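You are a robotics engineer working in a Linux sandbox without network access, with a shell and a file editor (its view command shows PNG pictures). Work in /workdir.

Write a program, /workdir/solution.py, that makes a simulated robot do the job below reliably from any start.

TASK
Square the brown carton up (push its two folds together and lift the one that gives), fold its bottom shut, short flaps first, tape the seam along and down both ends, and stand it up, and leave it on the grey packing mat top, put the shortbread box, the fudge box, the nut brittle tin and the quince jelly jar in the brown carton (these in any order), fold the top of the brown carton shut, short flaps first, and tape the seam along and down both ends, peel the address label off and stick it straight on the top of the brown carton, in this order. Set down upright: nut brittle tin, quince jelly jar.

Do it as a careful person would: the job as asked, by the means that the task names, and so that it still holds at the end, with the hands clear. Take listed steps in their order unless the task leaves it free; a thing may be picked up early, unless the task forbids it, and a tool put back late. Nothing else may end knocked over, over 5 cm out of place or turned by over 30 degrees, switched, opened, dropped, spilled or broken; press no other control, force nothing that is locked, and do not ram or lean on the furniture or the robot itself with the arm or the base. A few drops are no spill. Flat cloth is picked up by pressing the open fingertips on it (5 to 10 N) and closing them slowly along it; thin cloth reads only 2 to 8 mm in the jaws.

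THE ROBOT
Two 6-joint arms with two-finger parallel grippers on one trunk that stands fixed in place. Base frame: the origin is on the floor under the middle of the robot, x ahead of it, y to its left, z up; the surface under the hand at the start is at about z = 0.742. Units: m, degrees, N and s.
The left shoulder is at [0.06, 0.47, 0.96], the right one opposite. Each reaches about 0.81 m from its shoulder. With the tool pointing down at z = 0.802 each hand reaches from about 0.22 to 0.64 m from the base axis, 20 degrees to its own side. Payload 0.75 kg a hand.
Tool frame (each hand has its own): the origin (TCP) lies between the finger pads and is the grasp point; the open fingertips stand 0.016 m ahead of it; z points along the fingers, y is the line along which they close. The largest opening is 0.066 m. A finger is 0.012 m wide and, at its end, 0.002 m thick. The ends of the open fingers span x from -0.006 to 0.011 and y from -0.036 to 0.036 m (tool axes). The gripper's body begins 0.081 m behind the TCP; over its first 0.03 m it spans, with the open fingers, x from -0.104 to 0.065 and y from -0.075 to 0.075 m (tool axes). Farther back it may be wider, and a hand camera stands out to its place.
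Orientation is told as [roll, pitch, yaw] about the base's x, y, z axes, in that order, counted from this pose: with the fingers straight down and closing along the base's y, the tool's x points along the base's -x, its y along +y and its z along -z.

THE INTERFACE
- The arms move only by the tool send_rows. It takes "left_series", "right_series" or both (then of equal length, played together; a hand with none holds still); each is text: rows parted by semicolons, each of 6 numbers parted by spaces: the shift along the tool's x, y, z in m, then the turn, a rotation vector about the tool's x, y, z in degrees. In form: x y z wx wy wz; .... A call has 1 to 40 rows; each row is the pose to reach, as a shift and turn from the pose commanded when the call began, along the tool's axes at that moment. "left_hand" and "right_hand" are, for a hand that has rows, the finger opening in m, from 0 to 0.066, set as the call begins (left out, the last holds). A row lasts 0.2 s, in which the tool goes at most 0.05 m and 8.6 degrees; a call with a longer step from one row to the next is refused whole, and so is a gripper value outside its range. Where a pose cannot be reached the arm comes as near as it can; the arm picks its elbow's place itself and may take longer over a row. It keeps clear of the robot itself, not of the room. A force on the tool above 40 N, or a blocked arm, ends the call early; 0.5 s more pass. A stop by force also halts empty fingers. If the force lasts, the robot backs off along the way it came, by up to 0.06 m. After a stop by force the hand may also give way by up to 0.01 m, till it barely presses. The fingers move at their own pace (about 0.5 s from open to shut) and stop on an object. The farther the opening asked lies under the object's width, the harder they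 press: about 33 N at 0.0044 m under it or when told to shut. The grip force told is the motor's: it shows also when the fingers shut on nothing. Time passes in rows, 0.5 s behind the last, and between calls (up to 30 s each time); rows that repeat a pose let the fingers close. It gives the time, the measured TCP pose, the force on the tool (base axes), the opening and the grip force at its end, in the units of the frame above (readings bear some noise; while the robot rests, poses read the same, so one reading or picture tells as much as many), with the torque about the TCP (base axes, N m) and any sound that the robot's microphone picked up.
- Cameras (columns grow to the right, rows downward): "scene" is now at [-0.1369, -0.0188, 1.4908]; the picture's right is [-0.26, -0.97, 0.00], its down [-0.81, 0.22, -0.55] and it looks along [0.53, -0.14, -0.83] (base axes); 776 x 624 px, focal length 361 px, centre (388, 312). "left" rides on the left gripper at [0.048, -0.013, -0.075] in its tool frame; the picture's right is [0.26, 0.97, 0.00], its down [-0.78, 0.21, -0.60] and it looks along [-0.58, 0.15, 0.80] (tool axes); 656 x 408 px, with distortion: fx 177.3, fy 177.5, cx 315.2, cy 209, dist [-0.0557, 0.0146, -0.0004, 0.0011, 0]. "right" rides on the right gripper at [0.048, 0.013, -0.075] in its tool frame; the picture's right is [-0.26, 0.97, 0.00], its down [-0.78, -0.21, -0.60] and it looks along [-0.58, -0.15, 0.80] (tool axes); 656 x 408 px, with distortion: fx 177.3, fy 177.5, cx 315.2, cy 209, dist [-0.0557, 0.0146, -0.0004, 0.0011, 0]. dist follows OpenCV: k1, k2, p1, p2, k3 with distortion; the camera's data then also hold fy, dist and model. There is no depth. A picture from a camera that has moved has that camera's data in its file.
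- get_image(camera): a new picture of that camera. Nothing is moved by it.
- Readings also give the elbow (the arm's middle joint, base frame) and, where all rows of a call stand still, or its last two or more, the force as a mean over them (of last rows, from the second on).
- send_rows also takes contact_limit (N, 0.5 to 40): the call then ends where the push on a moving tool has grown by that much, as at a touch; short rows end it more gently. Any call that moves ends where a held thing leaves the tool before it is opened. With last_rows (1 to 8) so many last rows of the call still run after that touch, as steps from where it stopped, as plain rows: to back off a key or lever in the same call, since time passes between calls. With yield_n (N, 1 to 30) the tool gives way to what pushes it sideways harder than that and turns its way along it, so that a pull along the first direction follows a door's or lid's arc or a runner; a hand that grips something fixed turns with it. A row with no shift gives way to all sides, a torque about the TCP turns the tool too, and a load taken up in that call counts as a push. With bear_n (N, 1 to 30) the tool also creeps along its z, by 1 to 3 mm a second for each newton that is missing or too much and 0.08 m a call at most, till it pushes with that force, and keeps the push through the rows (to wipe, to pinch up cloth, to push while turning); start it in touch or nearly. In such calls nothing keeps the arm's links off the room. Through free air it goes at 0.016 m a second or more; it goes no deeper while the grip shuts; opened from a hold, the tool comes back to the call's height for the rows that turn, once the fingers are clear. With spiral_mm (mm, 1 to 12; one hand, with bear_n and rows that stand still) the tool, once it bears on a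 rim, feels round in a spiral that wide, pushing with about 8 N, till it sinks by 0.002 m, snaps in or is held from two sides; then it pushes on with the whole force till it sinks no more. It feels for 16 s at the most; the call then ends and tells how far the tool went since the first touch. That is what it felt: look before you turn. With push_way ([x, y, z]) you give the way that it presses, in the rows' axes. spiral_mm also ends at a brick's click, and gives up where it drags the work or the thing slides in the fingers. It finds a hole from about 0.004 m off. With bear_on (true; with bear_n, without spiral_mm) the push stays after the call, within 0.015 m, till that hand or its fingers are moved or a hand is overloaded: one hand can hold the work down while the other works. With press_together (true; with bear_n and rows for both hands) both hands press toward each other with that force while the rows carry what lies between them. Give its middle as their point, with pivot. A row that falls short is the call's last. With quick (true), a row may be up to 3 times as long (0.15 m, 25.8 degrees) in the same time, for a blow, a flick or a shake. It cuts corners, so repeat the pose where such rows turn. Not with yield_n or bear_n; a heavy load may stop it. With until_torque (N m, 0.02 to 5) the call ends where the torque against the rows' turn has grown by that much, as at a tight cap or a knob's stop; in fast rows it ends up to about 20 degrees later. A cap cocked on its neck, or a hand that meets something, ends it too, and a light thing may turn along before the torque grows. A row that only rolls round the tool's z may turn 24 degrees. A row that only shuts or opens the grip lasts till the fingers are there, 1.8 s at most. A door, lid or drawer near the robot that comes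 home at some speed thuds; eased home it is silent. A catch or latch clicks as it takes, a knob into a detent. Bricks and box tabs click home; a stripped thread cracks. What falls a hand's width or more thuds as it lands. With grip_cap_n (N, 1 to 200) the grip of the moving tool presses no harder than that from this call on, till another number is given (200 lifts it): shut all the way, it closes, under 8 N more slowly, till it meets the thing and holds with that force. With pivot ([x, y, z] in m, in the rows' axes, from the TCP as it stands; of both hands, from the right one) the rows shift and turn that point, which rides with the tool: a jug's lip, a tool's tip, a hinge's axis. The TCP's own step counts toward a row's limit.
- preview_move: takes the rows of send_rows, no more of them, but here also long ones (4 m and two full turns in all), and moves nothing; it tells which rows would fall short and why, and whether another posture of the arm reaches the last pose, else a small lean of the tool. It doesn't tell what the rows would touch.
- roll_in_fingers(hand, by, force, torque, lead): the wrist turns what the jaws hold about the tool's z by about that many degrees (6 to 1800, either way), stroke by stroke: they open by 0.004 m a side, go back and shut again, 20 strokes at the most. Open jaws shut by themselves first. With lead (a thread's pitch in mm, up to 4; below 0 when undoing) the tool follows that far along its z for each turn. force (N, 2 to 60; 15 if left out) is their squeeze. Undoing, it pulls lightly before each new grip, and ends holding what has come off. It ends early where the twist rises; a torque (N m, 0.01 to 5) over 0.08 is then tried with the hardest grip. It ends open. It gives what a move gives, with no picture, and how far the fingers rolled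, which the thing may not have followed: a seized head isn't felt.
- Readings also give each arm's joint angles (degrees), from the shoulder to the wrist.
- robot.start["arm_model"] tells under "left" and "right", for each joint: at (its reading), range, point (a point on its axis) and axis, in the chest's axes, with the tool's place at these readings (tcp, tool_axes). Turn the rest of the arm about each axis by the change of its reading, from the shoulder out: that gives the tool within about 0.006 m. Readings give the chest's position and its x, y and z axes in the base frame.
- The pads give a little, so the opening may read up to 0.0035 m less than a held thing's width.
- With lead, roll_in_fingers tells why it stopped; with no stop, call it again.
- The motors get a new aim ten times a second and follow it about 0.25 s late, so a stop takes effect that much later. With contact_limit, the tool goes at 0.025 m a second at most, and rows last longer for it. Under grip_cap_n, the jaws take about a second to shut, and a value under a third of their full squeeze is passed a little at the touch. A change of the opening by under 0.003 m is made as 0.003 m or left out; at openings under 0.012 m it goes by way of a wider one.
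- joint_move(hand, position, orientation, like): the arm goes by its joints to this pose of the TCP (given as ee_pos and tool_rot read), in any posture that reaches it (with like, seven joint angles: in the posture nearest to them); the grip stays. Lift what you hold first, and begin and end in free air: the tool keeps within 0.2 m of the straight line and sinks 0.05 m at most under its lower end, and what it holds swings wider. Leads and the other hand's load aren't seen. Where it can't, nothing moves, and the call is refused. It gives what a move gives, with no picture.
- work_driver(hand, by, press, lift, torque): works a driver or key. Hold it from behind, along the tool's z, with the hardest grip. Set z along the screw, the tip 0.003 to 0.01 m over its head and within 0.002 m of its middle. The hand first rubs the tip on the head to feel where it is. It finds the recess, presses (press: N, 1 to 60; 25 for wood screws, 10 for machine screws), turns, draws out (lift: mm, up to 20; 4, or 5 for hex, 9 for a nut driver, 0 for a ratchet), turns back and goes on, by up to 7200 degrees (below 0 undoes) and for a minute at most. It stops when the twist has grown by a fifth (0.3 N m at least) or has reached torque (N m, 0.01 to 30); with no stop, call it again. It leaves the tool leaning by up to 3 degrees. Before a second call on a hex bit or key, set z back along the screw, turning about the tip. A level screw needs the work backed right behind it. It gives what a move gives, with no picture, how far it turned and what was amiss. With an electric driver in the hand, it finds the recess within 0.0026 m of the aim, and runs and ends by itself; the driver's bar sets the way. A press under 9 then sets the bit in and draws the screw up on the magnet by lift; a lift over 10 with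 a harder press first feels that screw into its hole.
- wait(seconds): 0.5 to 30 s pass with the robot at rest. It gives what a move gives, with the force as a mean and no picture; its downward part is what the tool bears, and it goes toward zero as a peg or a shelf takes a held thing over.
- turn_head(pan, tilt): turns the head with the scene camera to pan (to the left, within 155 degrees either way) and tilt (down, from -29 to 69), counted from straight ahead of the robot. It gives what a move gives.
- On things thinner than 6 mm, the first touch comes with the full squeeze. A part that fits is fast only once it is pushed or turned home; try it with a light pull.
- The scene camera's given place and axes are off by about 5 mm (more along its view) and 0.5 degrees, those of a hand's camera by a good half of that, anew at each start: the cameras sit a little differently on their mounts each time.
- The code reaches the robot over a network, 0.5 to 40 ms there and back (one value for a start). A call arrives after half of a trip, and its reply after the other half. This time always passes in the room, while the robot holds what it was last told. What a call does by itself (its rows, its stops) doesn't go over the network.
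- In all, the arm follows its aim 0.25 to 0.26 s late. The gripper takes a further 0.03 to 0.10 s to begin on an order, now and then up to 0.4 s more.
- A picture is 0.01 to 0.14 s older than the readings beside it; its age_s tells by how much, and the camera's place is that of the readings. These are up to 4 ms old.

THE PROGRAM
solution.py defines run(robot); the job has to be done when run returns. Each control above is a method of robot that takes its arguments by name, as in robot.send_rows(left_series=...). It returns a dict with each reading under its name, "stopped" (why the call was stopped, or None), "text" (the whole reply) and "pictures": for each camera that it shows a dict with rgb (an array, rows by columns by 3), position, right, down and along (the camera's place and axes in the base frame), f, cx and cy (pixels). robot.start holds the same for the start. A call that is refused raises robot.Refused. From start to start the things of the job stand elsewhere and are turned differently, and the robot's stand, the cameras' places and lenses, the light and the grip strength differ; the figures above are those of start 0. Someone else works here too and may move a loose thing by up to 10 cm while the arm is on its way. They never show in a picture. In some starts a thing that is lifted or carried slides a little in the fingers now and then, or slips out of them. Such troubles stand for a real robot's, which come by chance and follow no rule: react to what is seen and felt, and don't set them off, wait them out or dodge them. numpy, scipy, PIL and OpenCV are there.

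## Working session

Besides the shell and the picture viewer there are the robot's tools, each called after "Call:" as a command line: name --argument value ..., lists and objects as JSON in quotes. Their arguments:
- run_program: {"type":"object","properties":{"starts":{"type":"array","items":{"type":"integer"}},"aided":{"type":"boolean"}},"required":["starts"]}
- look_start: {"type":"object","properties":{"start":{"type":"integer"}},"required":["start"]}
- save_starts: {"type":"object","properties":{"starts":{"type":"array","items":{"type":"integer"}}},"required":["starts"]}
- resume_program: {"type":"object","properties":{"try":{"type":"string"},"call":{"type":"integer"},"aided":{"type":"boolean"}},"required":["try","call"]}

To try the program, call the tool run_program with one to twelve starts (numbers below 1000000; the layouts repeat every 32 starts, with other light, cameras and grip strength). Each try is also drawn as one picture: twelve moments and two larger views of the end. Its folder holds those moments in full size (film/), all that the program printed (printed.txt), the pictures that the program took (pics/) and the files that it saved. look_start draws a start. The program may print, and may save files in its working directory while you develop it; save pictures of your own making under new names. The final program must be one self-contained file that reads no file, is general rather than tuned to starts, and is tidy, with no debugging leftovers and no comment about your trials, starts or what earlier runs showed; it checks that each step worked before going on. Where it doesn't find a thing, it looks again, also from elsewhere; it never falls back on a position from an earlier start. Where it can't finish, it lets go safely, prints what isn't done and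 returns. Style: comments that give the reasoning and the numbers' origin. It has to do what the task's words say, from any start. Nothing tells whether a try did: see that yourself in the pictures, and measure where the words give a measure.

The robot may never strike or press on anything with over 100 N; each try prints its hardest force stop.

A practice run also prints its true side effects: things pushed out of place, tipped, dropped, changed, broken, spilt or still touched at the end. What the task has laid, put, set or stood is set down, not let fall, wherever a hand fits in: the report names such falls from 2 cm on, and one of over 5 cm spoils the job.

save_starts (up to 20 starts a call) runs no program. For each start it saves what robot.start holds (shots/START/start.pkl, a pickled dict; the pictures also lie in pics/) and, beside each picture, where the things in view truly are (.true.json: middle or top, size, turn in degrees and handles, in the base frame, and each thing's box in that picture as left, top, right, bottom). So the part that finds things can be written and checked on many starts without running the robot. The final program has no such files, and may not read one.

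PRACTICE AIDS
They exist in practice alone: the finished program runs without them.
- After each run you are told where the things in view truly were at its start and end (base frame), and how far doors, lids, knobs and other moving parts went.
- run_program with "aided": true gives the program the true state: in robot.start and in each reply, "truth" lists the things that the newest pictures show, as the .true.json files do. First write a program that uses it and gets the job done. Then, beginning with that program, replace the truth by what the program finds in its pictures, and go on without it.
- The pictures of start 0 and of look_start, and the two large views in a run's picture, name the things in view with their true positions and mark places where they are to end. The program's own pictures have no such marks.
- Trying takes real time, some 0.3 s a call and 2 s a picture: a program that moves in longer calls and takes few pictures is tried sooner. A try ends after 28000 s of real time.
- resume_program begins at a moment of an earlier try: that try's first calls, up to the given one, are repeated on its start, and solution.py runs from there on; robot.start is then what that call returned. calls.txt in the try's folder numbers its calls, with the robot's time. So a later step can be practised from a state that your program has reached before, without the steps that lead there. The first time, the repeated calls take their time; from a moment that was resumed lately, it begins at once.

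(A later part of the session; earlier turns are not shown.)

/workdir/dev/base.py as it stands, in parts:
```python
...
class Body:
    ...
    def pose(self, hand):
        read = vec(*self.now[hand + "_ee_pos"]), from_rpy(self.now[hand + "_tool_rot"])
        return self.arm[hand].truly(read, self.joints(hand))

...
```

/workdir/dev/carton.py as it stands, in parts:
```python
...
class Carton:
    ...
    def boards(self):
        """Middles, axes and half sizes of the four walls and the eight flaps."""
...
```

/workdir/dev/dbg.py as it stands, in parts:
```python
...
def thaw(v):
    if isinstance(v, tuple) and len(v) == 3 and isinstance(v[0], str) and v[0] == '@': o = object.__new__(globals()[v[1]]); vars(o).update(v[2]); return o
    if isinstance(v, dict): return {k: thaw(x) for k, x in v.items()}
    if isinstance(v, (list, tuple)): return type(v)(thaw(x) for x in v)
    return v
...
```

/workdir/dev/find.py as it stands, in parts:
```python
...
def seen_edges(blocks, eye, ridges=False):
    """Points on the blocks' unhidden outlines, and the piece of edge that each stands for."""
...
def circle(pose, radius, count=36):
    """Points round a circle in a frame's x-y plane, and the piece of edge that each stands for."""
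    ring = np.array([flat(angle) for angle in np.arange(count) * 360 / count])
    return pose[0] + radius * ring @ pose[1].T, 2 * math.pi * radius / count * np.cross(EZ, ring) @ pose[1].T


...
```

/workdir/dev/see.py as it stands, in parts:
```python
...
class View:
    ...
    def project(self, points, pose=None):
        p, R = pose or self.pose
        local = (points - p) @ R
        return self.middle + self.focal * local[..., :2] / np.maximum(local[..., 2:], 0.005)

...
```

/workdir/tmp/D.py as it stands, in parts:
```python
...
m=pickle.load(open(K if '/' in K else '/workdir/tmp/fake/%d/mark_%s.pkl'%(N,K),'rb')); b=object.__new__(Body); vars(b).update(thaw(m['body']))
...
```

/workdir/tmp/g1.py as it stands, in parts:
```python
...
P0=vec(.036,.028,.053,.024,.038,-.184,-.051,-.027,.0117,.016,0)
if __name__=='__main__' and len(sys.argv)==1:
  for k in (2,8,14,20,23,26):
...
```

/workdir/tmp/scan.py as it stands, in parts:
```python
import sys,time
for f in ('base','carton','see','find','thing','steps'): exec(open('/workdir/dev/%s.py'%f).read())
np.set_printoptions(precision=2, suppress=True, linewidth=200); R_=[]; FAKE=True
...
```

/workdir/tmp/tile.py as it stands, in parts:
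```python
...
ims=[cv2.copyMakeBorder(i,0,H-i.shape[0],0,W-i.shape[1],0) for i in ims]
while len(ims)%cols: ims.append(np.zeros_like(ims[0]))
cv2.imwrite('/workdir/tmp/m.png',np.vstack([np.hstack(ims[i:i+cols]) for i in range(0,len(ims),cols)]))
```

View /workdir/runs/068_start0/film.png

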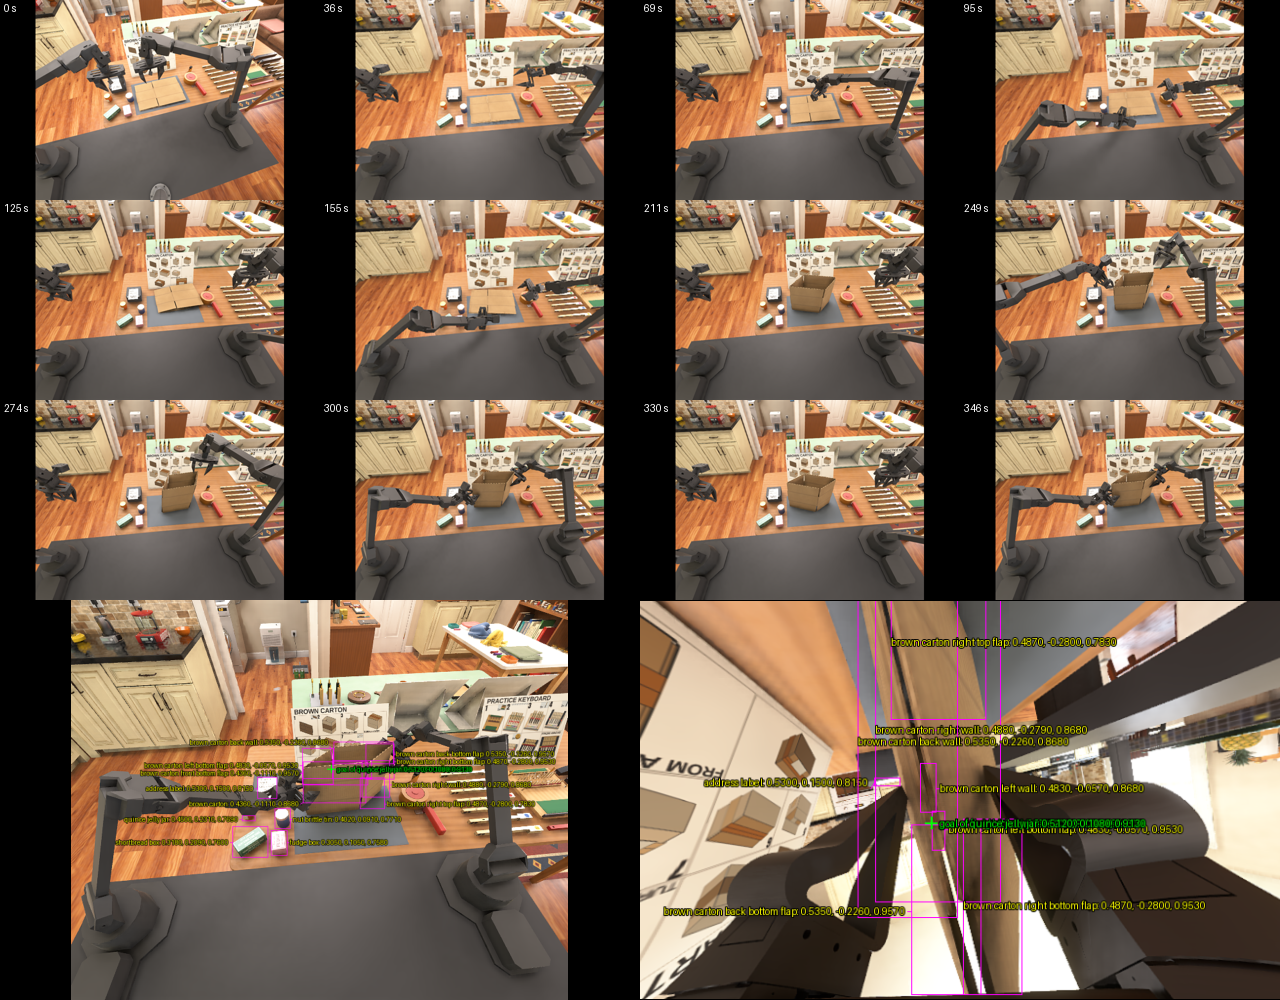

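```bash
cd /workdir && for s in 0 1 3 10; do ./lg $s 'MARK 4' 400 | grep -E 'beside|over|held|STOP|push_a|SEE|==' | head -14; done; grep -n "push_folds\|def square" -A28 old/job1.py | head -70
```

```text
== runs/068_start0
=== MARK 4 square it call 151 t 214 real 376
l push_a_fold room 20 [70] [40 12 103 -88 -32 74] 
r push_a_fold room 18 [60] [-4 23 80 56 100 -111] 
#154 SEE c[445 -150 867] yaw-105 zt0 sk61 f[0 -6 4 3 0 0 0 0] shown .24 err[5 -0 -1 -1 1] f[-0 -5 3 3]
#155 beside c[441 -148 868] yaw-104 zt0 sk60 f[0 -1 1 0 3 1 0 -0] | l e[1 1 -1] F[-0 -1 3] w50 r e[-0 1 -0] F[1 1 1] w51
STOP 156 stopped in row 22 (right hand): the arm was blocked; the commanded pose is now the measured one
#166 SEE c[468 -166 867] yaw-91 zt0 sk59 f[1 -3 6 1 0 0 0 0] shown .23 err[4 -0 -1 -0 -0] f[1 -2 5 0]
l push_a_fold room 18 [40] [52 18 76 8 46 -13] 
r push_a_fold room 6 [40] [2 43 34 40 116 -102] 
#170 SEE c[468 -167 867] yaw-91 zt0 sk58 f[1 -4 5 3 0 0 0 0] shown .23 err[4 -1 -1 0 -1] f[1 -3 5 3]
#171 beside c[465 -164 868] yaw-91 zt0 sk59 f[0 -1 1 0 3 -0 0 -0] | l e[0 2 -1] F[1 -1 2] w50 r e[-1 -2 -1] F[-0 0 2] w50
STOP 172 stopped in row 23 (right hand): the arm was blocked; the commanded pose is now the measured one
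#182 SEE c[456 -208 867] yaw-84 zt0 sk62 f[1 -1 4 -0 0 0 0 0] shown .28 err[4 -1 -1 -0 0] f[0 -1 3 -0]
== runs/068_start1
=== MARK 4 square it call 139 t 196 real 320
l push_a_fold room 20 [70] [39 13 102 -90 -35 75] 
r push_a_fold room 18 [60] [-4 20 84 56 98 -111] 
#142 SEE c[442 -151 867] yaw-104 zt0 sk54 f[0 2 6 2 0 0 0 0] shown .26 err[4 1 -1 1 -1] f[-0 3 5 1]
#143 beside c[437 -151 868] yaw-104 zt0 sk56 f[0 -1 1 0 3 0 1 -0] | l e[0 0 0] F[2 -2 2] w50 r e[-0 1 1] F[1 0 2] w51
STOP 144 stopped in row 24 (right hand): the arm was blocked; the commanded pose is now the measured one
#154 SEE c[467 -177 867] yaw-84 zt0 sk44 f[0 0 6 2 0 0 0 0] shown .23 err[5 -1 -1 -0 1] f[0 1 5 1]
#157 SEE c[467 -177 867] yaw-84 zt0 sk44 f[0 0 6 2 0 0 0 0] shown .23 err[5 -1 -1 -0 1] f[0 1 5 1]
#160 over c[457 -142 881] yaw-117 zt0 sk51 f[0 -4 1 0 3 0 0 -0] | r e[0 -0 2] F[-3 -3 -2] w3
#165 SEE c[457 -143 867] yaw-115 zt0 sk52 f[3 1 6 0 0 0 0 0] shown .27 err[1 -1 -1 2 1] f[3 2 5 -0]
#167 SEE c[457 -143 867] yaw-115 zt0 sk52 f[3 1 6 1 0 0 0 0] shown .26 err[1 -1 -1 1 1] f[3 2 5 0]
#170 over c[443 -138 874] yaw-111 zt1 sk52 f[0 -5 1 0 3 0 0 -0] | r e[-1 -0 -2] F[5 4 -0] w3
#175 SEE c[447 -139 867] yaw-109 zt0 sk54 f[2 1 6 2 0 0 0 0] shown .26 err[3 -1 -1 1 2] f[2 1 5 1]
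== runs/068_start3
=== MARK 4 square it call 140 t 203 real 348
l push_a_fold room 19 [70] [38 15 99 -92 -38 77] 
r push_a_fold room 19 [60] [-5 19 87 57 96 -111] 
#143 SEE c[445 -150 867] yaw-105 zt0 sk53 f[0 -1 -0 1 0 0 0 0] shown .24 err[3 -1 -1 -1 1] f[0 0 -1 1]
#144 beside c[443 -152 868] yaw-104 zt0 sk52 f[-0 -1 1 -0 0 0 0 0] | l e[-0 0 -1] F[1 -0 2] w50 r e[0 0 1] F[1 0 2] w51
STOP 145 stopped in row 24 (right hand): the arm was blocked; the commanded pose is now the measured one
#155 SEE c[471 -175 867] yaw-84 zt0 sk44 f[1 -2 2 2 0 0 0 0] shown .25 err[4 1 -1 -1 1] f[1 -1 1 2]
#158 SEE c[471 -175 867] yaw-84 zt0 sk44 f[1 -2 2 2 0 0 0 0] shown .24 err[4 1 -1 -1 1] f[1 -1 1 2]
#161 over c[454 -143 878] yaw-111 zt2 sk46 f[-0 -4 1 -0 0 0 0 0] | r e[-1 -1 -1] F[2 2 -2] w2
#166 SEE c[452 -140 867] yaw-111 zt0 sk47 f[3 -1 2 1 0 0 0 0] shown .26 err[1 -1 -1 0 1] f[4 0 1 1]
l push_a_fold room 17 [70] [31 23 86 -101 -53 81] 
r push_a_fold room 23 [60] [-4 10 100 60 86 -110] 
#169 SEE c[452 -139 867] yaw-111 zt0 sk47 f[3 -1 2 1 0 0 0 0] shown .26 err[1 -0 -1 0 1] f[4 0 1 1]
== runs/068_start10
=== MARK 4 square it call 231 t 325 real 535
l push_a_fold room 17 [70] [34 22 88 -99 -48 80] 
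r push_a_fold room 18 [60] [-4 14 93 59 89 -110] 
#234 SEE c[457 -146 867] yaw-106 zt0 sk43 f[3 0 1 -1 0 0 0 0] shown .24 err[0 -2 -1 1 0] f[3 1 -0 -1]
#235 beside c[458 -144 868] yaw-107 zt0 sk43 f[0 -1 1 1 14 1 -0 -1] | l e[2 1 1] F[0 -0 2] w50 r e[-1 2 1] F[1 -0 1] w50
#236 over c[476 -166 868] yaw-77 zt0 sk31 f[0 -0 2 1 14 1 -0 -1] | l e[6 8 -4] F[-15 26 5] w52 r e[30 -58 0] F[2 -17 1] w51
#237 held c[477 -167 868] yaw-77 zt0 sk31 f[0 -0 2 1 14 1 -0 -1] | l e[6 7 -4] F[-12 23 4] w52 r e[30 -59 0] F[4 -17 3] w51
STOP 238 stopped in row 5 (left hand): the held thing left the tool; the commanded pose is now the measured one
#242 SEE c[463 -136 867] yaw-102 zt0 sk37 f[2 1 2 2 0 0 0 0] shown .27 err[1 0 -1 -1 1] f[2 1 1 1]
#244 SEE c[465 -137 867] yaw-101 zt0 sk37 f[1 -2 5 3 0 0 0 0] shown .27 err[4 -0 -1 -1 1] f[1 -1 4 3]
l push_a_fold room 19 [70] [34 21 90 -98 -46 80] 
r push_a_fold room 16 [50] [1 16 85 50 88 -102] 
#248 SEE c[465 -137 867] yaw-101 zt0 sk37 f[1 -2 5 3 0 0 0 0] shown .27 err[4 -0 -1 -1 1] f[1 -1 4 3]
172:def push_folds(b, carton, hold):
173-    """Push the two sharp corners of the standing carton together, to the creases' stop at 135 degrees."""
174-    def at_corner(hand, skew, tilt, out=0.0):
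175-        share = np.clip((skew - carton.skew) / (135 - carton.skew), 0, 1)
176-        shape = carton.but(skew=skew)
177-        i = 0 if hand == "left" else 2
178-        inward = shape.yaw + skew / 2 + 90 * i
179-        point = shape.corner(i) + flat(inward) * ((0.026 * cos(skew / 2) - BOARD) / sin(skew / 2) - out) + 0.02 * EZ
180-        return put(point, aim(inward - 12 * share, tilt), fingertip())
181-
182-    skews = np.linspace(carton.skew, 138, 10)
183-    tilts = {}
184-    for hand in HANDS:
185-        def push_a_fold(tilt):
186-            start = at_corner(hand, carton.skew, tilt, 0.06)
187-            return [raised(start, 0.15), start] + [at_corner(hand, skew, tilt) for skew in skews]
188-        (tilts[hand],), q = choose(hand, push_a_fold, product((60, 50, 70, 40)))
189-        b.jump(hand, *push_a_fold(tilts[hand])[0], like=q)
190-
191-    def both(skew, out=0.0):
192-        return {hand: at_corner(hand, skew, tilts[hand], out) for hand in HANDS}
193-
194-    b.move_both([both(carton.skew, 0.06)], {hand: 0.05 for hand in HANDS}); show(b, 'beside')
195-    b.move_both([both(skew) for skew in skews[:5]], step=0.008); show(b, 'mid')
196-    b.move_both([both(skew) for skew in skews[5:]], step=0.008); show(b, 'over')
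197-    b.wait(hold); show(b, 'held')
198-    b.move_both([both(skew) for skew in skews[::-1]], step=0.012); show(b, 'eased')
199-    b.move_both([{hand: raised(b.goal(hand), 0.15) for hand in HANDS}]); show(b, 'free')
200-    return carton.but(skew=90.0)
```

```bash
cd /workdir && ./lg 0 'MARK 2' 48 | grep -v ' thing '; ./lg 10 'MARK 1' 110 | grep -v ' thing '
```

```text
== runs/068_start0
=== MARK 2 open the carton call 52 t 67 real 115
PLACE room 8 nr 24 c[460 -160 745] yaw-93 zt90 sk0 f[0 0 0 0 0 0 0 0]
r drag_the_carton room 22 [15, 0, 0] [40 17 103 1 45 -2] 
#54 SEE c[411 -162 745] yaw-90 zt90 sk0 f[0 0 0 0 0 0 0 0] shown .26 err[2 -0 -3 -1 -2] f[0 0 0 0]
#56 dragged c[451 -143 748] yaw-91 zt90 sk2 f[0 0 0 0 0 0 0 0] | r e[-7 13 7] F[-11 -2 19] w66
#59 SEE c[459 -154 748] yaw-92 zt90 sk2 f[0 0 0 0 0 0 0 0] shown .27 err[2 -0 0 -1 0] f[0 0 0 0]
PLACE room 6 nr 0 c[459 -154 748] yaw-92 zt90 sk2 f[0 0 0 0 0 0 0 0]
r lift_the_fold room 10 [40] [6 -1 138 -95 -22 -18] 
l pin_the_ledge room 6 [-30, 35] [73 39 78 -35 41 -28] 
#62 SEE c[459 -154 748] yaw-92 zt90 sk2 f[0 0 0 0 0 0 0 0] shown .21 err[2 -1 0 -0 0] f[0 0 0 0]
2.3 -.3 .5 .5 -.4 -.0 -.4 -.0 -.4 mat .7391 ledge .003
#79 pin c[471 -160 748] yaw-96 zt90 sk2 f[-0 0 0 0 0 0 0 0] | l e[1 -7 13] F[-5 8 13] w0 r e[0 -0 -1] F[1 -0 -1] w60
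#80 SEE c[472 -163 748] yaw-97 zt90 sk2 f[0 0 0 0 0 0 0 0] shown .23 err[2 -1 0 -1 0] f[0 0 0 -0]
#84 under .7418 c[473 -160 748] yaw-96 zt90 sk2 f[-0 0 0 0 0 0 0 0] | l e[2 -7 13] F[-3 6 10] w0 r e[6 -11 0] F[-4 -7 3] w60
#85 th30 c[481 -143 777] yaw-93 zt90 sk24 f[0 0 0 0 0 0 0 0] | l e[7 -5 13] F[-3 7 12] w0 r e[12 -20 3] F[4 -7 -1] w60
STOP 86 stopped in row 14 (right hand): the arm was blocked (hand on something outside); the commanded pose is now the
STUCK 86 open the carton stopped in row 14 (right hand): the arm was blocked (hand on something outside); the commanded pose is now the measured one
#96 SEE c[509 -213 758] yaw-86 zt90 sk10 f[0 0 0 0 0 0 0 0] shown .28 err[1 -2 -1 -1 -0] f[-0 -0 0 -0]
PLACE room 9 nr 6 c[480 -160 758] yaw-102 zt90 sk10 f[0 0 0 0 0 0 0 0]
r drag_the_carton room 18 [15, 0, 0] [28 25 87 3 53 -10] 
#99 SEE c[510 -213 758] yaw-86 zt90 sk10 f[0 0 0 0 0 0 0 0] shown .27 err[2 -2 -1 -0 -0] f[-1 -0 0 0]
#102 dragged c[476 -162 748] yaw-98 zt90 sk2 f[1 0 -0 -0 1 0 -1 -0] | r e[-2 -1 -5] F[-4 -3 3] w66
#105 SEE c[477 -164 750] yaw-99 zt90 sk4 f[0 0 0 0 0 0 0 0] shown .26 err[1 -2 1 -1 1] f[-0 -0 0 0]
PLACE room 8 nr 0 c[477 -164 750] yaw-99 zt90 sk4 f[0 0 0 0 0 0 0 0]
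r lift_the_fold room 13 [50] [4 -1 139 -98 -25 -19] 
l pin_the_ledge room 8 [0, 41] [74 47 65 -45 58 -3] 
#108 SEE c[477 -164 750] yaw-98 zt90 sk4 f[0 0 0 0 0 0 0 0] shown .22 err[1 -1 1 -0 1] f[-0 -0 0 0]
-.6 -.2 .3 -.6 .4 .4 .3 -.3 -.3 mat .7391 ledge .0034
#125 pin c[487 -169 753] yaw-100 zt90 sk6 f[0 0 -0 0 1 0 -1 -0] | l e[1 -6 13] F[-5 10 13] w0 r e[1 0 0] F[-1 0 -0] w60
#126 SEE c[490 -174 750] yaw-100 zt90 sk4 f[0 0 0 0 0 0 0 0] shown .24 err[4 -3 -3 -0 -2] f[0 -0 0 -0]
#130 under .7416 c[488 -170 753] yaw-100 zt90 sk6 f[-0 0 -0 0 1 0 -1 -0] | l e[1 -7 13] F[-4 7 12] w0 r e[3 -4 0] F[-4 -4 3] w60
#131 th30 c[492 -158 783] yaw-99 zt90 sk30 f[0 0 -0 0 1 0 -1 -0] | l e[3 -7 13] F[-3 6 11] w0 r e[4 -6 2] F[3 -1 -4] w60
#132 th110 c[510 -67 817] yaw-97 zt90 sk107 f[0 -1 0 0 1 0 -1 -0] | l e[6 -6 13] F[-1 2 9] w0 r e[5 -3 3] F[-3 -4 4] w60
#139 SEE c[498 -133 805] yaw-98 zt90 sk53 f[0 0 0 0 0 0 0 0] shown .26 err[3 -2 -1 -1 -1] f[0 1 -0 -0]
=== MARK 3 stand it bottom up call 140 t 194 real 339
PLACE room 13 nr 0 c[450 -140 867] yaw-105 zt0 sk53 f[0 0 0 0 0 0 0 0]
r carry_the_carton room 13 [2, 15, 1, 20] [74 15 128 -97 61 57] 
#142 SEE c[498 -133 805] yaw-98 zt90 sk54 f[0 0 0 0 0 0 0 0] shown .23 err[3 -2 -0 -1 -0] f[0 1 -0 -0]
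#143 astride c[497 -129 806] yaw-98 zt90 sk54 f[0 -1 0 0 1 0 -1 -0] | r e[1 2 1] F[-2 -4 2] w50
#144 grip c[490 -118 812] yaw-99 zt79 sk40 f[0 -1 -7 0 3 0 -1 -0] | r e[1 2 3] F[1 1 -4] w3
#145 over c[440 -150 877] yaw-104 zt176 sk120 f[-1 0 3 -0 -2 -1 0 0] | r e[0 -2 -2] F[-6 -4 -3] w3
#146 down c[442 -147 870] yaw-104 zt179 sk120 f[0 0 3 -0 0 -1 0 0] | r e[-0 1 2] F[8 5 2] w3
== runs/068_start10
=== MARK 1 make room call 51 t 62 real 109
=== MARK 2 open the carton call 52 t 63 real 111
PLACE room 3 nr 75 c[460 -250 748] yaw-102 zt90 sk2 f[0 0 0 0 0 0 0 0]
r drag_the_carton room 13 [15, 0, 0] [29 3 123 -5 40 15] 
#54 SEE c[396 -288 748] yaw-122 zt90 sk2 f[0 0 0 0 0 0 0 0] shown .26 err[2 -0 1 -0 1] f[0 0 0 0]
#57 dragged c[460 -251 748] yaw-103 zt90 sk2 f[0 0 0 0 0 0 0 0] | r e[-1 -0 5] F[-9 -4 16] w66
#60 SEE c[460 -252 748] yaw-103 zt90 sk2 f[0 0 0 0 0 0 0 0] shown .27 err[2 -1 0 -0 0] f[-0 0 0 0]
PLACE room 3 nr 0 c[460 -252 748] yaw-103 zt90 sk2 f[0 0 0 0 0 0 0 0]
r lift_the_fold room 16 [50] [-15 -6 145 -104 -35 -25] 
l pin_the_ledge room 3 [-30, 38] [72 51 56 -26 42 -47] 
#63 SEE c[460 -252 748] yaw-103 zt90 sk2 f[0 0 0 0 0 0 0 0] shown .23 err[2 -1 0 -0 0] f[-0 0 0 0]
-.9 -.2 -.9 -.3 .6 -1.1 -.2 .8 -.7 mat .7408 ledge .0031
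#80 pin c[473 -258 748] yaw-106 zt90 sk2 f[0 0 0 0 0 0 0 0] | l e[-3 -7 13] F[-5 10 10] w0 r e[1 -0 1] F[1 -1 -1] w60
#81 SEE c[473 -259 748] yaw-106 zt90 sk2 f[0 0 0 0 0 0 0 0] shown .23 err[2 -0 0 0 0] f[0 0 0 -0]
#85 under .7421 c[477 -256 748] yaw-105 zt90 sk2 f[0 0 0 0 0 0 0 0] | l e[-1 -8 13] F[-2 2 8] w0 r e[7 -12 4] F[-4 -5 4] w60
#86 th30 c[493 -233 777] yaw-101 zt90 sk25 f[0 0 0 1 -0 0 0 0] | l e[8 -3 13] F[-1 3 6] w0 r e[5 -10 2] F[2 -4 -4] w60
#87 th110 c[517 -202 763] yaw-93 zt90 sk14 f[0 0 0 1 -1 0 0 0] | l e[10 -1 10] F[-1 1 7] w0 r e[3 1 1] F[-3 -1 2] w60
#94 SEE c[517 -203 763] yaw-93 zt90 sk14 f[0 0 0 0 0 0 0 0] shown .26 err[2 -1 0 -0 -0] f[-0 1 -0 -1]
PLACE room 5 nr 0 c[517 -203 763] yaw-93 zt90 sk14 f[0 0 0 0 0 0 0 0]
r lift_the_fold room 22 [50] [-6 9 124 -111 -37 -17] 
l pin_the_ledge room 5 [-30, 41] [69 50 59 145 -41 146] 
#97 SEE c[517 -202 763] yaw-93 zt90 sk14 f[0 0 0 0 0 0 0 0] shown .21 err[2 -0 -0 0 -0] f[-0 1 -0 -1]
0.0 .2 -1.3 -.5 -.2 -.2 -1.7 -.2 .4 mat .7406 ledge .003
#114 pin c[529 -212 761] yaw-95 zt90 sk12 f[0 -0 0 1 -1 0 0 0] | l e[-2 -7 13] F[-5 11 9] w0 r e[2 -1 0] F[-0 0 -1] w60
#115 SEE c[532 -213 759] yaw-94 zt90 sk10 f[0 0 0 0 0 0 0 0] shown .23 err[5 -1 -2 1 -1] f[0 1 -0 -1]
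#120 under .7415 c[530 -212 760] yaw-95 zt90 sk12 f[-0 -0 0 1 -1 0 0 0] | l e[-2 -8 13] F[-5 7 8] w0 r e[0 -2 1] F[3 -1 -3] w60
#121 th30 c[531 -204 783] yaw-95 zt90 sk30 f[-0 -0 0 1 -1 0 0 0] | l e[-2 -8 13] F[-4 6 10] w0 r e[-0 0 -1] F[4 -0 -6] w60
STOP 122 stopped in row 14 (right hand): the arm was blocked (hand on something outside); the commanded pose is now the
STUCK 122 open the carton stopped in row 14 (right hand): the arm was blocked (hand on something outside); the commanded pose is now the measured one
#132 SEE c[535 -216 759] yaw-98 zt90 sk10 f[0 0 0 0 0 0 0 0] shown .25 err[2 0 -1 1 -0] f[0 1 -1 -1]
PLACE room 6 nr 52 c[480 -220 759] yaw-102 zt90 sk10 f[0 0 0 0 0 0 0 0]
r drag_the_carton room 27 [15, 0, 0] [27 29 81 1 55 -3] 
#135 SEE c[535 -216 759] yaw-98 zt90 sk10 f[0 0 0 0 0 0 0 0] shown .24 err[2 1 -1 1 -0] f[0 1 -1 -1]
#138 dragged c[481 -222 748] yaw-101 zt90 sk2 f[0 -0 1 0 0 0 0 0] | r e[-3 -3 -6] F[7 4 -3] w66
#141 SEE c[479 -222 750] yaw-101 zt90 sk4 f[0 0 0 0 0 0 0 0] shown .26 err[1 -0 2 -0 1] f[0 0 -0 -0]
PLACE room 9 nr 0 c[479 -222 750] yaw-101 zt90 sk4 f[0 0 0 0 0 0 0 0]
r lift_the_fold room 16 [50] [-7 -2 140 -102 -31 -22] 
l pin_the_ledge room 9 [-30, 41] [70 46 68 -34 34 -39] 
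#144 SEE c[479 -222 750] yaw-101 zt90 sk4 f[0 0 0 0 0 0 0 0] shown .23 err[0 -0 1 0 1] f[0 0 -0 -0]
-1.2 -.8 -.8 .3 -.8 -1.6 .5 .5 -.3 mat .7408 ledge .003
#161 pin c[493 -233 753] yaw-103 zt90 sk6 f[0 -0 1 1 0 0 0 0] | l e[-0 -6 13] F[-4 9 11] w0 r e[1 0 1] F[0 -1 -0] w60
#162 SEE c[497 -235 750] yaw-103 zt90 sk4 f[0 0 0 0 0 0 0 0] shown .24 err[6 -2 -3 0 -2] f[0 0 -0 -0]
STOP 166 stopped in row 1 (right hand): the force on the tool passed its limit at 43 N (the readings are from after the
STUCK 166 open the carton stopped in row 1 (right hand): the force on the tool passed its limit at 43 N (the readings are from after the stop); the commanded pose is now the me
#176 SEE c[501 -242 753] yaw-103 zt90 sk6 f[0 0 0 0 0 0 0 0] shown .25 err[4 -1 -2 0 -1] f[0 0 -0 -0]
PLACE room 6 nr 52 c[480 -220 753] yaw-102 zt90 sk6 f[0 0 0 0 0 0 0 0]
r drag_the_carton room 26 [15, 0, 0] [27 21 94 -0 49 1] 
#179 SEE c[500 -242 754] yaw-103 zt90 sk7 f[0 0 0 0 0 0 0 0] shown .24 err[4 -2 -1 0 -1] f[0 0 -0 -0]
#181 dragged c[480 -223 748] yaw-103 zt90 sk2 f[0 -0 1 0 0 0 0 0] | r e[2 -5 -1] F[6 3 1] w65
#184 SEE c[479 -224 747] yaw-103 zt90 sk2 f[0 0 0 0 0 0 0 0] shown .27 err[3 -1 -2 -0 -1] f[0 0 -0 -0]
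PLACE room 6 nr 0 c[479 -224 747] yaw-103 zt90 sk2 f[0 0 0 0 0 0 0 0]
r lift_the_fold room 14 [50] [-7 -4 142 -100 -30 -22] 
l pin_the_ledge room 6 [-20, 41] [71 48 63 -38 41 -29] 
#187 SEE c[479 -224 747] yaw-103 zt90 sk2 f[0 0 0 0 0 0 0 0] shown .23 err[3 -1 -1 0 -1] f[0 0 -0 -0]
-.3 .6 -.6 -1.2 -.4 -.5 -.8 -.6 .1 mat .7406 ledge .0033
#204 pin c[491 -234 753] yaw-107 zt90 sk6 f[-0 -0 1 1 0 0 0 0] | l e[1 -5 13] F[-4 9 11] w0 r e[0 -0 -0] F[1 -0 -1] w60
#205 SEE c[495 -238 750] yaw-107 zt90 sk4 f[0 0 0 0 0 0 0 0] shown .24 err[6 -3 -3 0 -2] f[0 0 -0 -0]
#209 under .7416 c[492 -235 753] yaw-107 zt90 sk6 f[-0 -0 1 1 0 0 0 0] | l e[2 -6 13] F[-2 6 9] w0 r e[4 -4 -0] F[-5 -2 3] w60
#210 th30 c[498 -224 782] yaw-106 zt90 sk30 f[0 -0 1 1 0 0 0 0] | l e[4 -6 13] F[-3 6 9] w0 r e[3 -5 1] F[4 -1 -4] w60
#211 th110 c[534 -131 820] yaw-95 zt90 sk90 f[-0 -1 3 1 0 0 0 0] | l e[13 -2 13] F[2 1 7] w0 r e[9 -15 -2] F[-8 -10 3] w60
#218 SEE c[515 -186 794] yaw-97 zt90 sk41 f[0 0 0 0 0 0 0 0] shown .30 err[-2 0 2 -1 2] f[0 1 -3 -0]
=== MARK 3 stand it bottom up call 219 t 304 real 496
PLACE room 9 nr 2 c[470 -140 867] yaw-105 zt0 sk41 f[0 0 0 0 0 0 0 0]
r carry_the_carton room 9 [2, 15, 1, 20] [66 13 141 -111 58 69] 
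#221 SEE c[515 -186 794] yaw-97 zt90 sk41 f[0 0 0 0 0 0 0 0] shown .27 err[-2 1 2 -1 2] f[0 1 -3 -0]
#222 astride c[520 -186 793] yaw-96 zt90 sk39 f[0 -1 3 1 0 0 0 0] | r e[3 3 2] F[-3 -3 2] w50
#223 grip c[519 -191 798] yaw-100 zt83 sk35 f[0 -1 -9 1 2 0 0 0] | r e[2 1 2] F[3 4 -5] w3
#224 over c[501 -179 873] yaw-110 zt13 sk49 f[0 -1 -9 1 14 0 0 0] | r e[18 -23 14] F[-4 -9 9] w3
#225 down c[502 -181 872] yaw-110 zt12 sk48 f[0 -1 -3 1 14 0 0 0] | r e[18 -26 20] F[9 -3 12] w3
TEXT 226 right hand out of reach, approached as far as the arm can: row 1 (row 1: the arm can't take that pose from this posture; short by .0 m and 4.0 degrees)
#230 SEE c[457 -146 867] yaw-106 zt0 sk43 f[3 0 1 0 0 0 0 0] shown .24 err[0 -2 -1 1 0] f[3 1 -0 -1]
=== MARK 4 square it call 231 t 325 real 535
PLACE room 17 nr 0 c[457 -146 867] yaw-106 zt0 sk43 f[3 0 1 0 0 0 0 0]
l push_a_fold room 17 [70] [34 22 88 -99 -48 80] 
r push_a_fold room 18 [60] [-4 14 93 59 89 -110] 
#234 SEE c[457 -146 867] yaw-106 zt0 sk43 f[3 0 1 -1 0 0 0 0] shown .24 err[0 -2 -1 1 0] f[3 1 -0 -1]
#235 beside c[458 -144 868] yaw-107 zt0 sk43 f[0 -1 1 1 14 1 -0 -1] | l e[2 1 1] F[0 -0 2] w50 r e[-1 2 1] F[1 -0 1] w50
#236 over c[476 -166 868] yaw-77 zt0 sk31 f[0 -0 2 1 14 1 -0 -1] | l e[6 8 -4] F[-15 26 5] w52 r e[30 -58 0] F[2 -17 1] w51
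#237 held c[477 -167 868] yaw-77 zt0 sk31 f[0 -0 2 1 14 1 -0 -1] | l e[6 7 -4] F[-12 23 4] w52 r e[30 -59 0] F[4 -17 3] w51
#242 SEE c[463 -136 867] yaw-102 zt0 sk37 f[2 1 2 2 0 0 0 0] shown .27 err[1 0 -1 -1 1] f[2 1 1 1]
STUCK 242 square it the carton is not square
#244 SEE c[465 -137 867] yaw-101 zt0 sk37 f[1 -2 5 3 0 0 0 0] shown .27 err[4 -0 -1 -1 1] f[1 -1 4 3]
PLACE room 16 nr 0 c[465 -137 867] yaw-101 zt0 sk37 f[1 -2 5 3 0 0 0 0]
l push_a_fold room 19 [70] [34 21 90 -98 -46 80] 
r push_a_fold room 16 [50] [1 16 85 50 88 -102] 
#248 SEE c[465 -137 867] yaw-101 zt0 sk37 f[1 -2 5 3 0 0 0 0] shown .27 err[4 -0 -1 -1 1] f[1 -1 4 3]
#249 beside c[464 -136 868] yaw-101 zt0 sk36 f[0 -1 1 1 14 1 -0 -1] | l e[-2 -0 0] F[1 -1 3] w49 r e[-2 -1 2] F[1 -1 3] w51
STOP 250 stopped in row 25 (right hand): the arm was blocked; the commanded pose is now the measured one
STUCK 250 square it stopped in row 25 (right hand): the arm was blocked; the commanded pose is now the measured one
jump left 1 -.001 .004
#260 SEE c[492 -159 867] yaw-80 zt0 sk41 f[1 0 5 3 0 0 0 0] shown .25 err[2 2 -1 -0 1] f[1 -1 4 3]
```

```bash
cd /workdir && cat tmp/D.py; cat tmp/tile.py; cat > tmp/V.py <<'E'
import os, sys, glob
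os.makedirs('/workdir/tmp/v', exist_ok=True); CWD = os.getcwd(); os.chdir('/workdir/tmp/v')
for _f in 'base carton see find thing dbg steps pack main'.split() + os.environ.get('EXTRA', '').split():
    exec(compile(open('/workdir/dev/%s.py' % _f).read(), _f, 'exec'))
os.chdir('/workdir')
def load(f):
    d = pickle.load(open(f, 'rb')); v = object.__new__(View)
    v.rgb = np.float32(cv2.imdecode(d['png'], 1)[:, :, ::-1]); v.pose, v.focal, v.middle = d['pose'], d['focal'], d['middle']
    v.free = np.float32(np.unpackbits(d['free'])[:v.rgb.shape[0] * v.rgb.shape[1]].reshape(v.rgb.shape[:2]))
    d['data'] = thaw(d['data']); d['carton'] = thaw(d['carton']); return v, d
def picture(v, box=None, scale=2, cartons=(), points=()):
    im = cv2.resize(np.uint8(v.rgb[:, :, ::-1]), None, fx=scale, fy=scale, interpolation=cv2.INTER_CUBIC)
    for c, col in zip(cartons, ((0, 255, 0), (255, 0, 255), (255, 255, 0))):
        for p in v.project(seen_edges(c.boards(), v.pose[0])[0]): cv2.circle(im, tuple(np.int32((p + .5) * scale).tolist()), 1, col, -1)
    for p in points: cv2.circle(im, tuple(np.int32((v.project(p) + .5) * scale).tolist()), 1, (255, 0, 0), -1)
    return im if box is None else im[int(box[1] * scale):int(box[3] * scale), int(box[0] * scale):int(box[2] * scale)]
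def sheet(ims, cols, names=None, out='/workdir/tmp/m.png'):
    h, w = max(i.shape[0] for i in ims), max(i.shape[1] for i in ims); S = np.zeros((h * -(-len(ims) // cols), w * cols, 3), np.uint8)
    for k, i in enumerate(ims):
        y, x = k // cols * h, k % cols * w; S[y:y + i.shape[0], x:x + i.shape[1]] = i
        if names: cv2.putText(S, str(names[k]), (x + 3, y + 14), 0, .5, (0, 0, 0), 3); cv2.putText(S, str(names[k]), (x + 3, y + 14), 0, .5, (255, 255, 255), 1)
    cv2.imwrite(out, S)
if __name__ == '__main__':
    fs = [f for p in sys.argv[1:] for f in sorted(glob.glob('/workdir/runs/' + p))]; ims = []
    for f in fs:
        v, d = load(f); ims.append(picture(v, (230, 130, 680, 420), 1.4) if v.rgb.shape[1] > 700 else picture(v, None, 0.96))
    sheet(ims, 2 if len(ims) > 1 else 1, [f.split('runs/')[1].replace('views/', '') for f in fs])
E
python3 tmp/V.py '068_start10/views/01[26]*stuck*' '068_start0/views/008*stuck*' '068_start14/views/0117*stuck*'
```

```text
"""load the dev build at a fake mark: D.py N K code"""
import sys,os,pickle
N,K=int(sys.argv[1]),sys.argv[2]; os.environ['FAKE']=str(N); os.makedirs('/tmp/d',exist_ok=True); os.chdir('/tmp/d')
exec(open('/workdir/solution.py').read()); _log=sys.stdout
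m=pickle.load(open(K if '/' in K else '/workdir/tmp/fake/%d/mark_%s.pkl'%(N,K),'rb')); b=object.__new__(Body); vars(b).update(thaw(m['body']))
def attempt(f,*a):
    try: return f(*a)
    except Stuck as e: print(e)
exec(sys.argv[3])
import sys,cv2,numpy as np
# usage: tile.py cols scale files...
cols=int(sys.argv[1]); sc=float(sys.argv[2]); ims=[]
for f in sys.argv[3:]:
    crop=None
    if '@' in f: f,c=f.split('@'); crop=list(map(int,c.split(',')))
    im=cv2.imread(f)
    if crop: im=im[crop[1]:crop[3],crop[0]:crop[2]]
    im=cv2.resize(im,None,fx=sc,fy=sc,interpolation=cv2.INTER_CUBIC if sc>1 else cv2.INTER_AREA)
    cv2.putText(im,f.split('/')[-1][:-4],(3,14),0,0.5,(0,255,255),1); ims.append(im)
H=max(i.shape[0] for i in ims); W=max(i.shape[1] for i in ims)
ims=[cv2.copyMakeBorder(i,0,H-i.shape[0],0,W-i.shape[1],0) for i in ims]
while len(ims)%cols: ims.append(np.zeros_like(ims[0]))
cv2.imwrite('/workdir/tmp/m.png',np.vstack([np.hstack(ims[i:i+cols]) for i in range(0,len(ims),cols)]))
```

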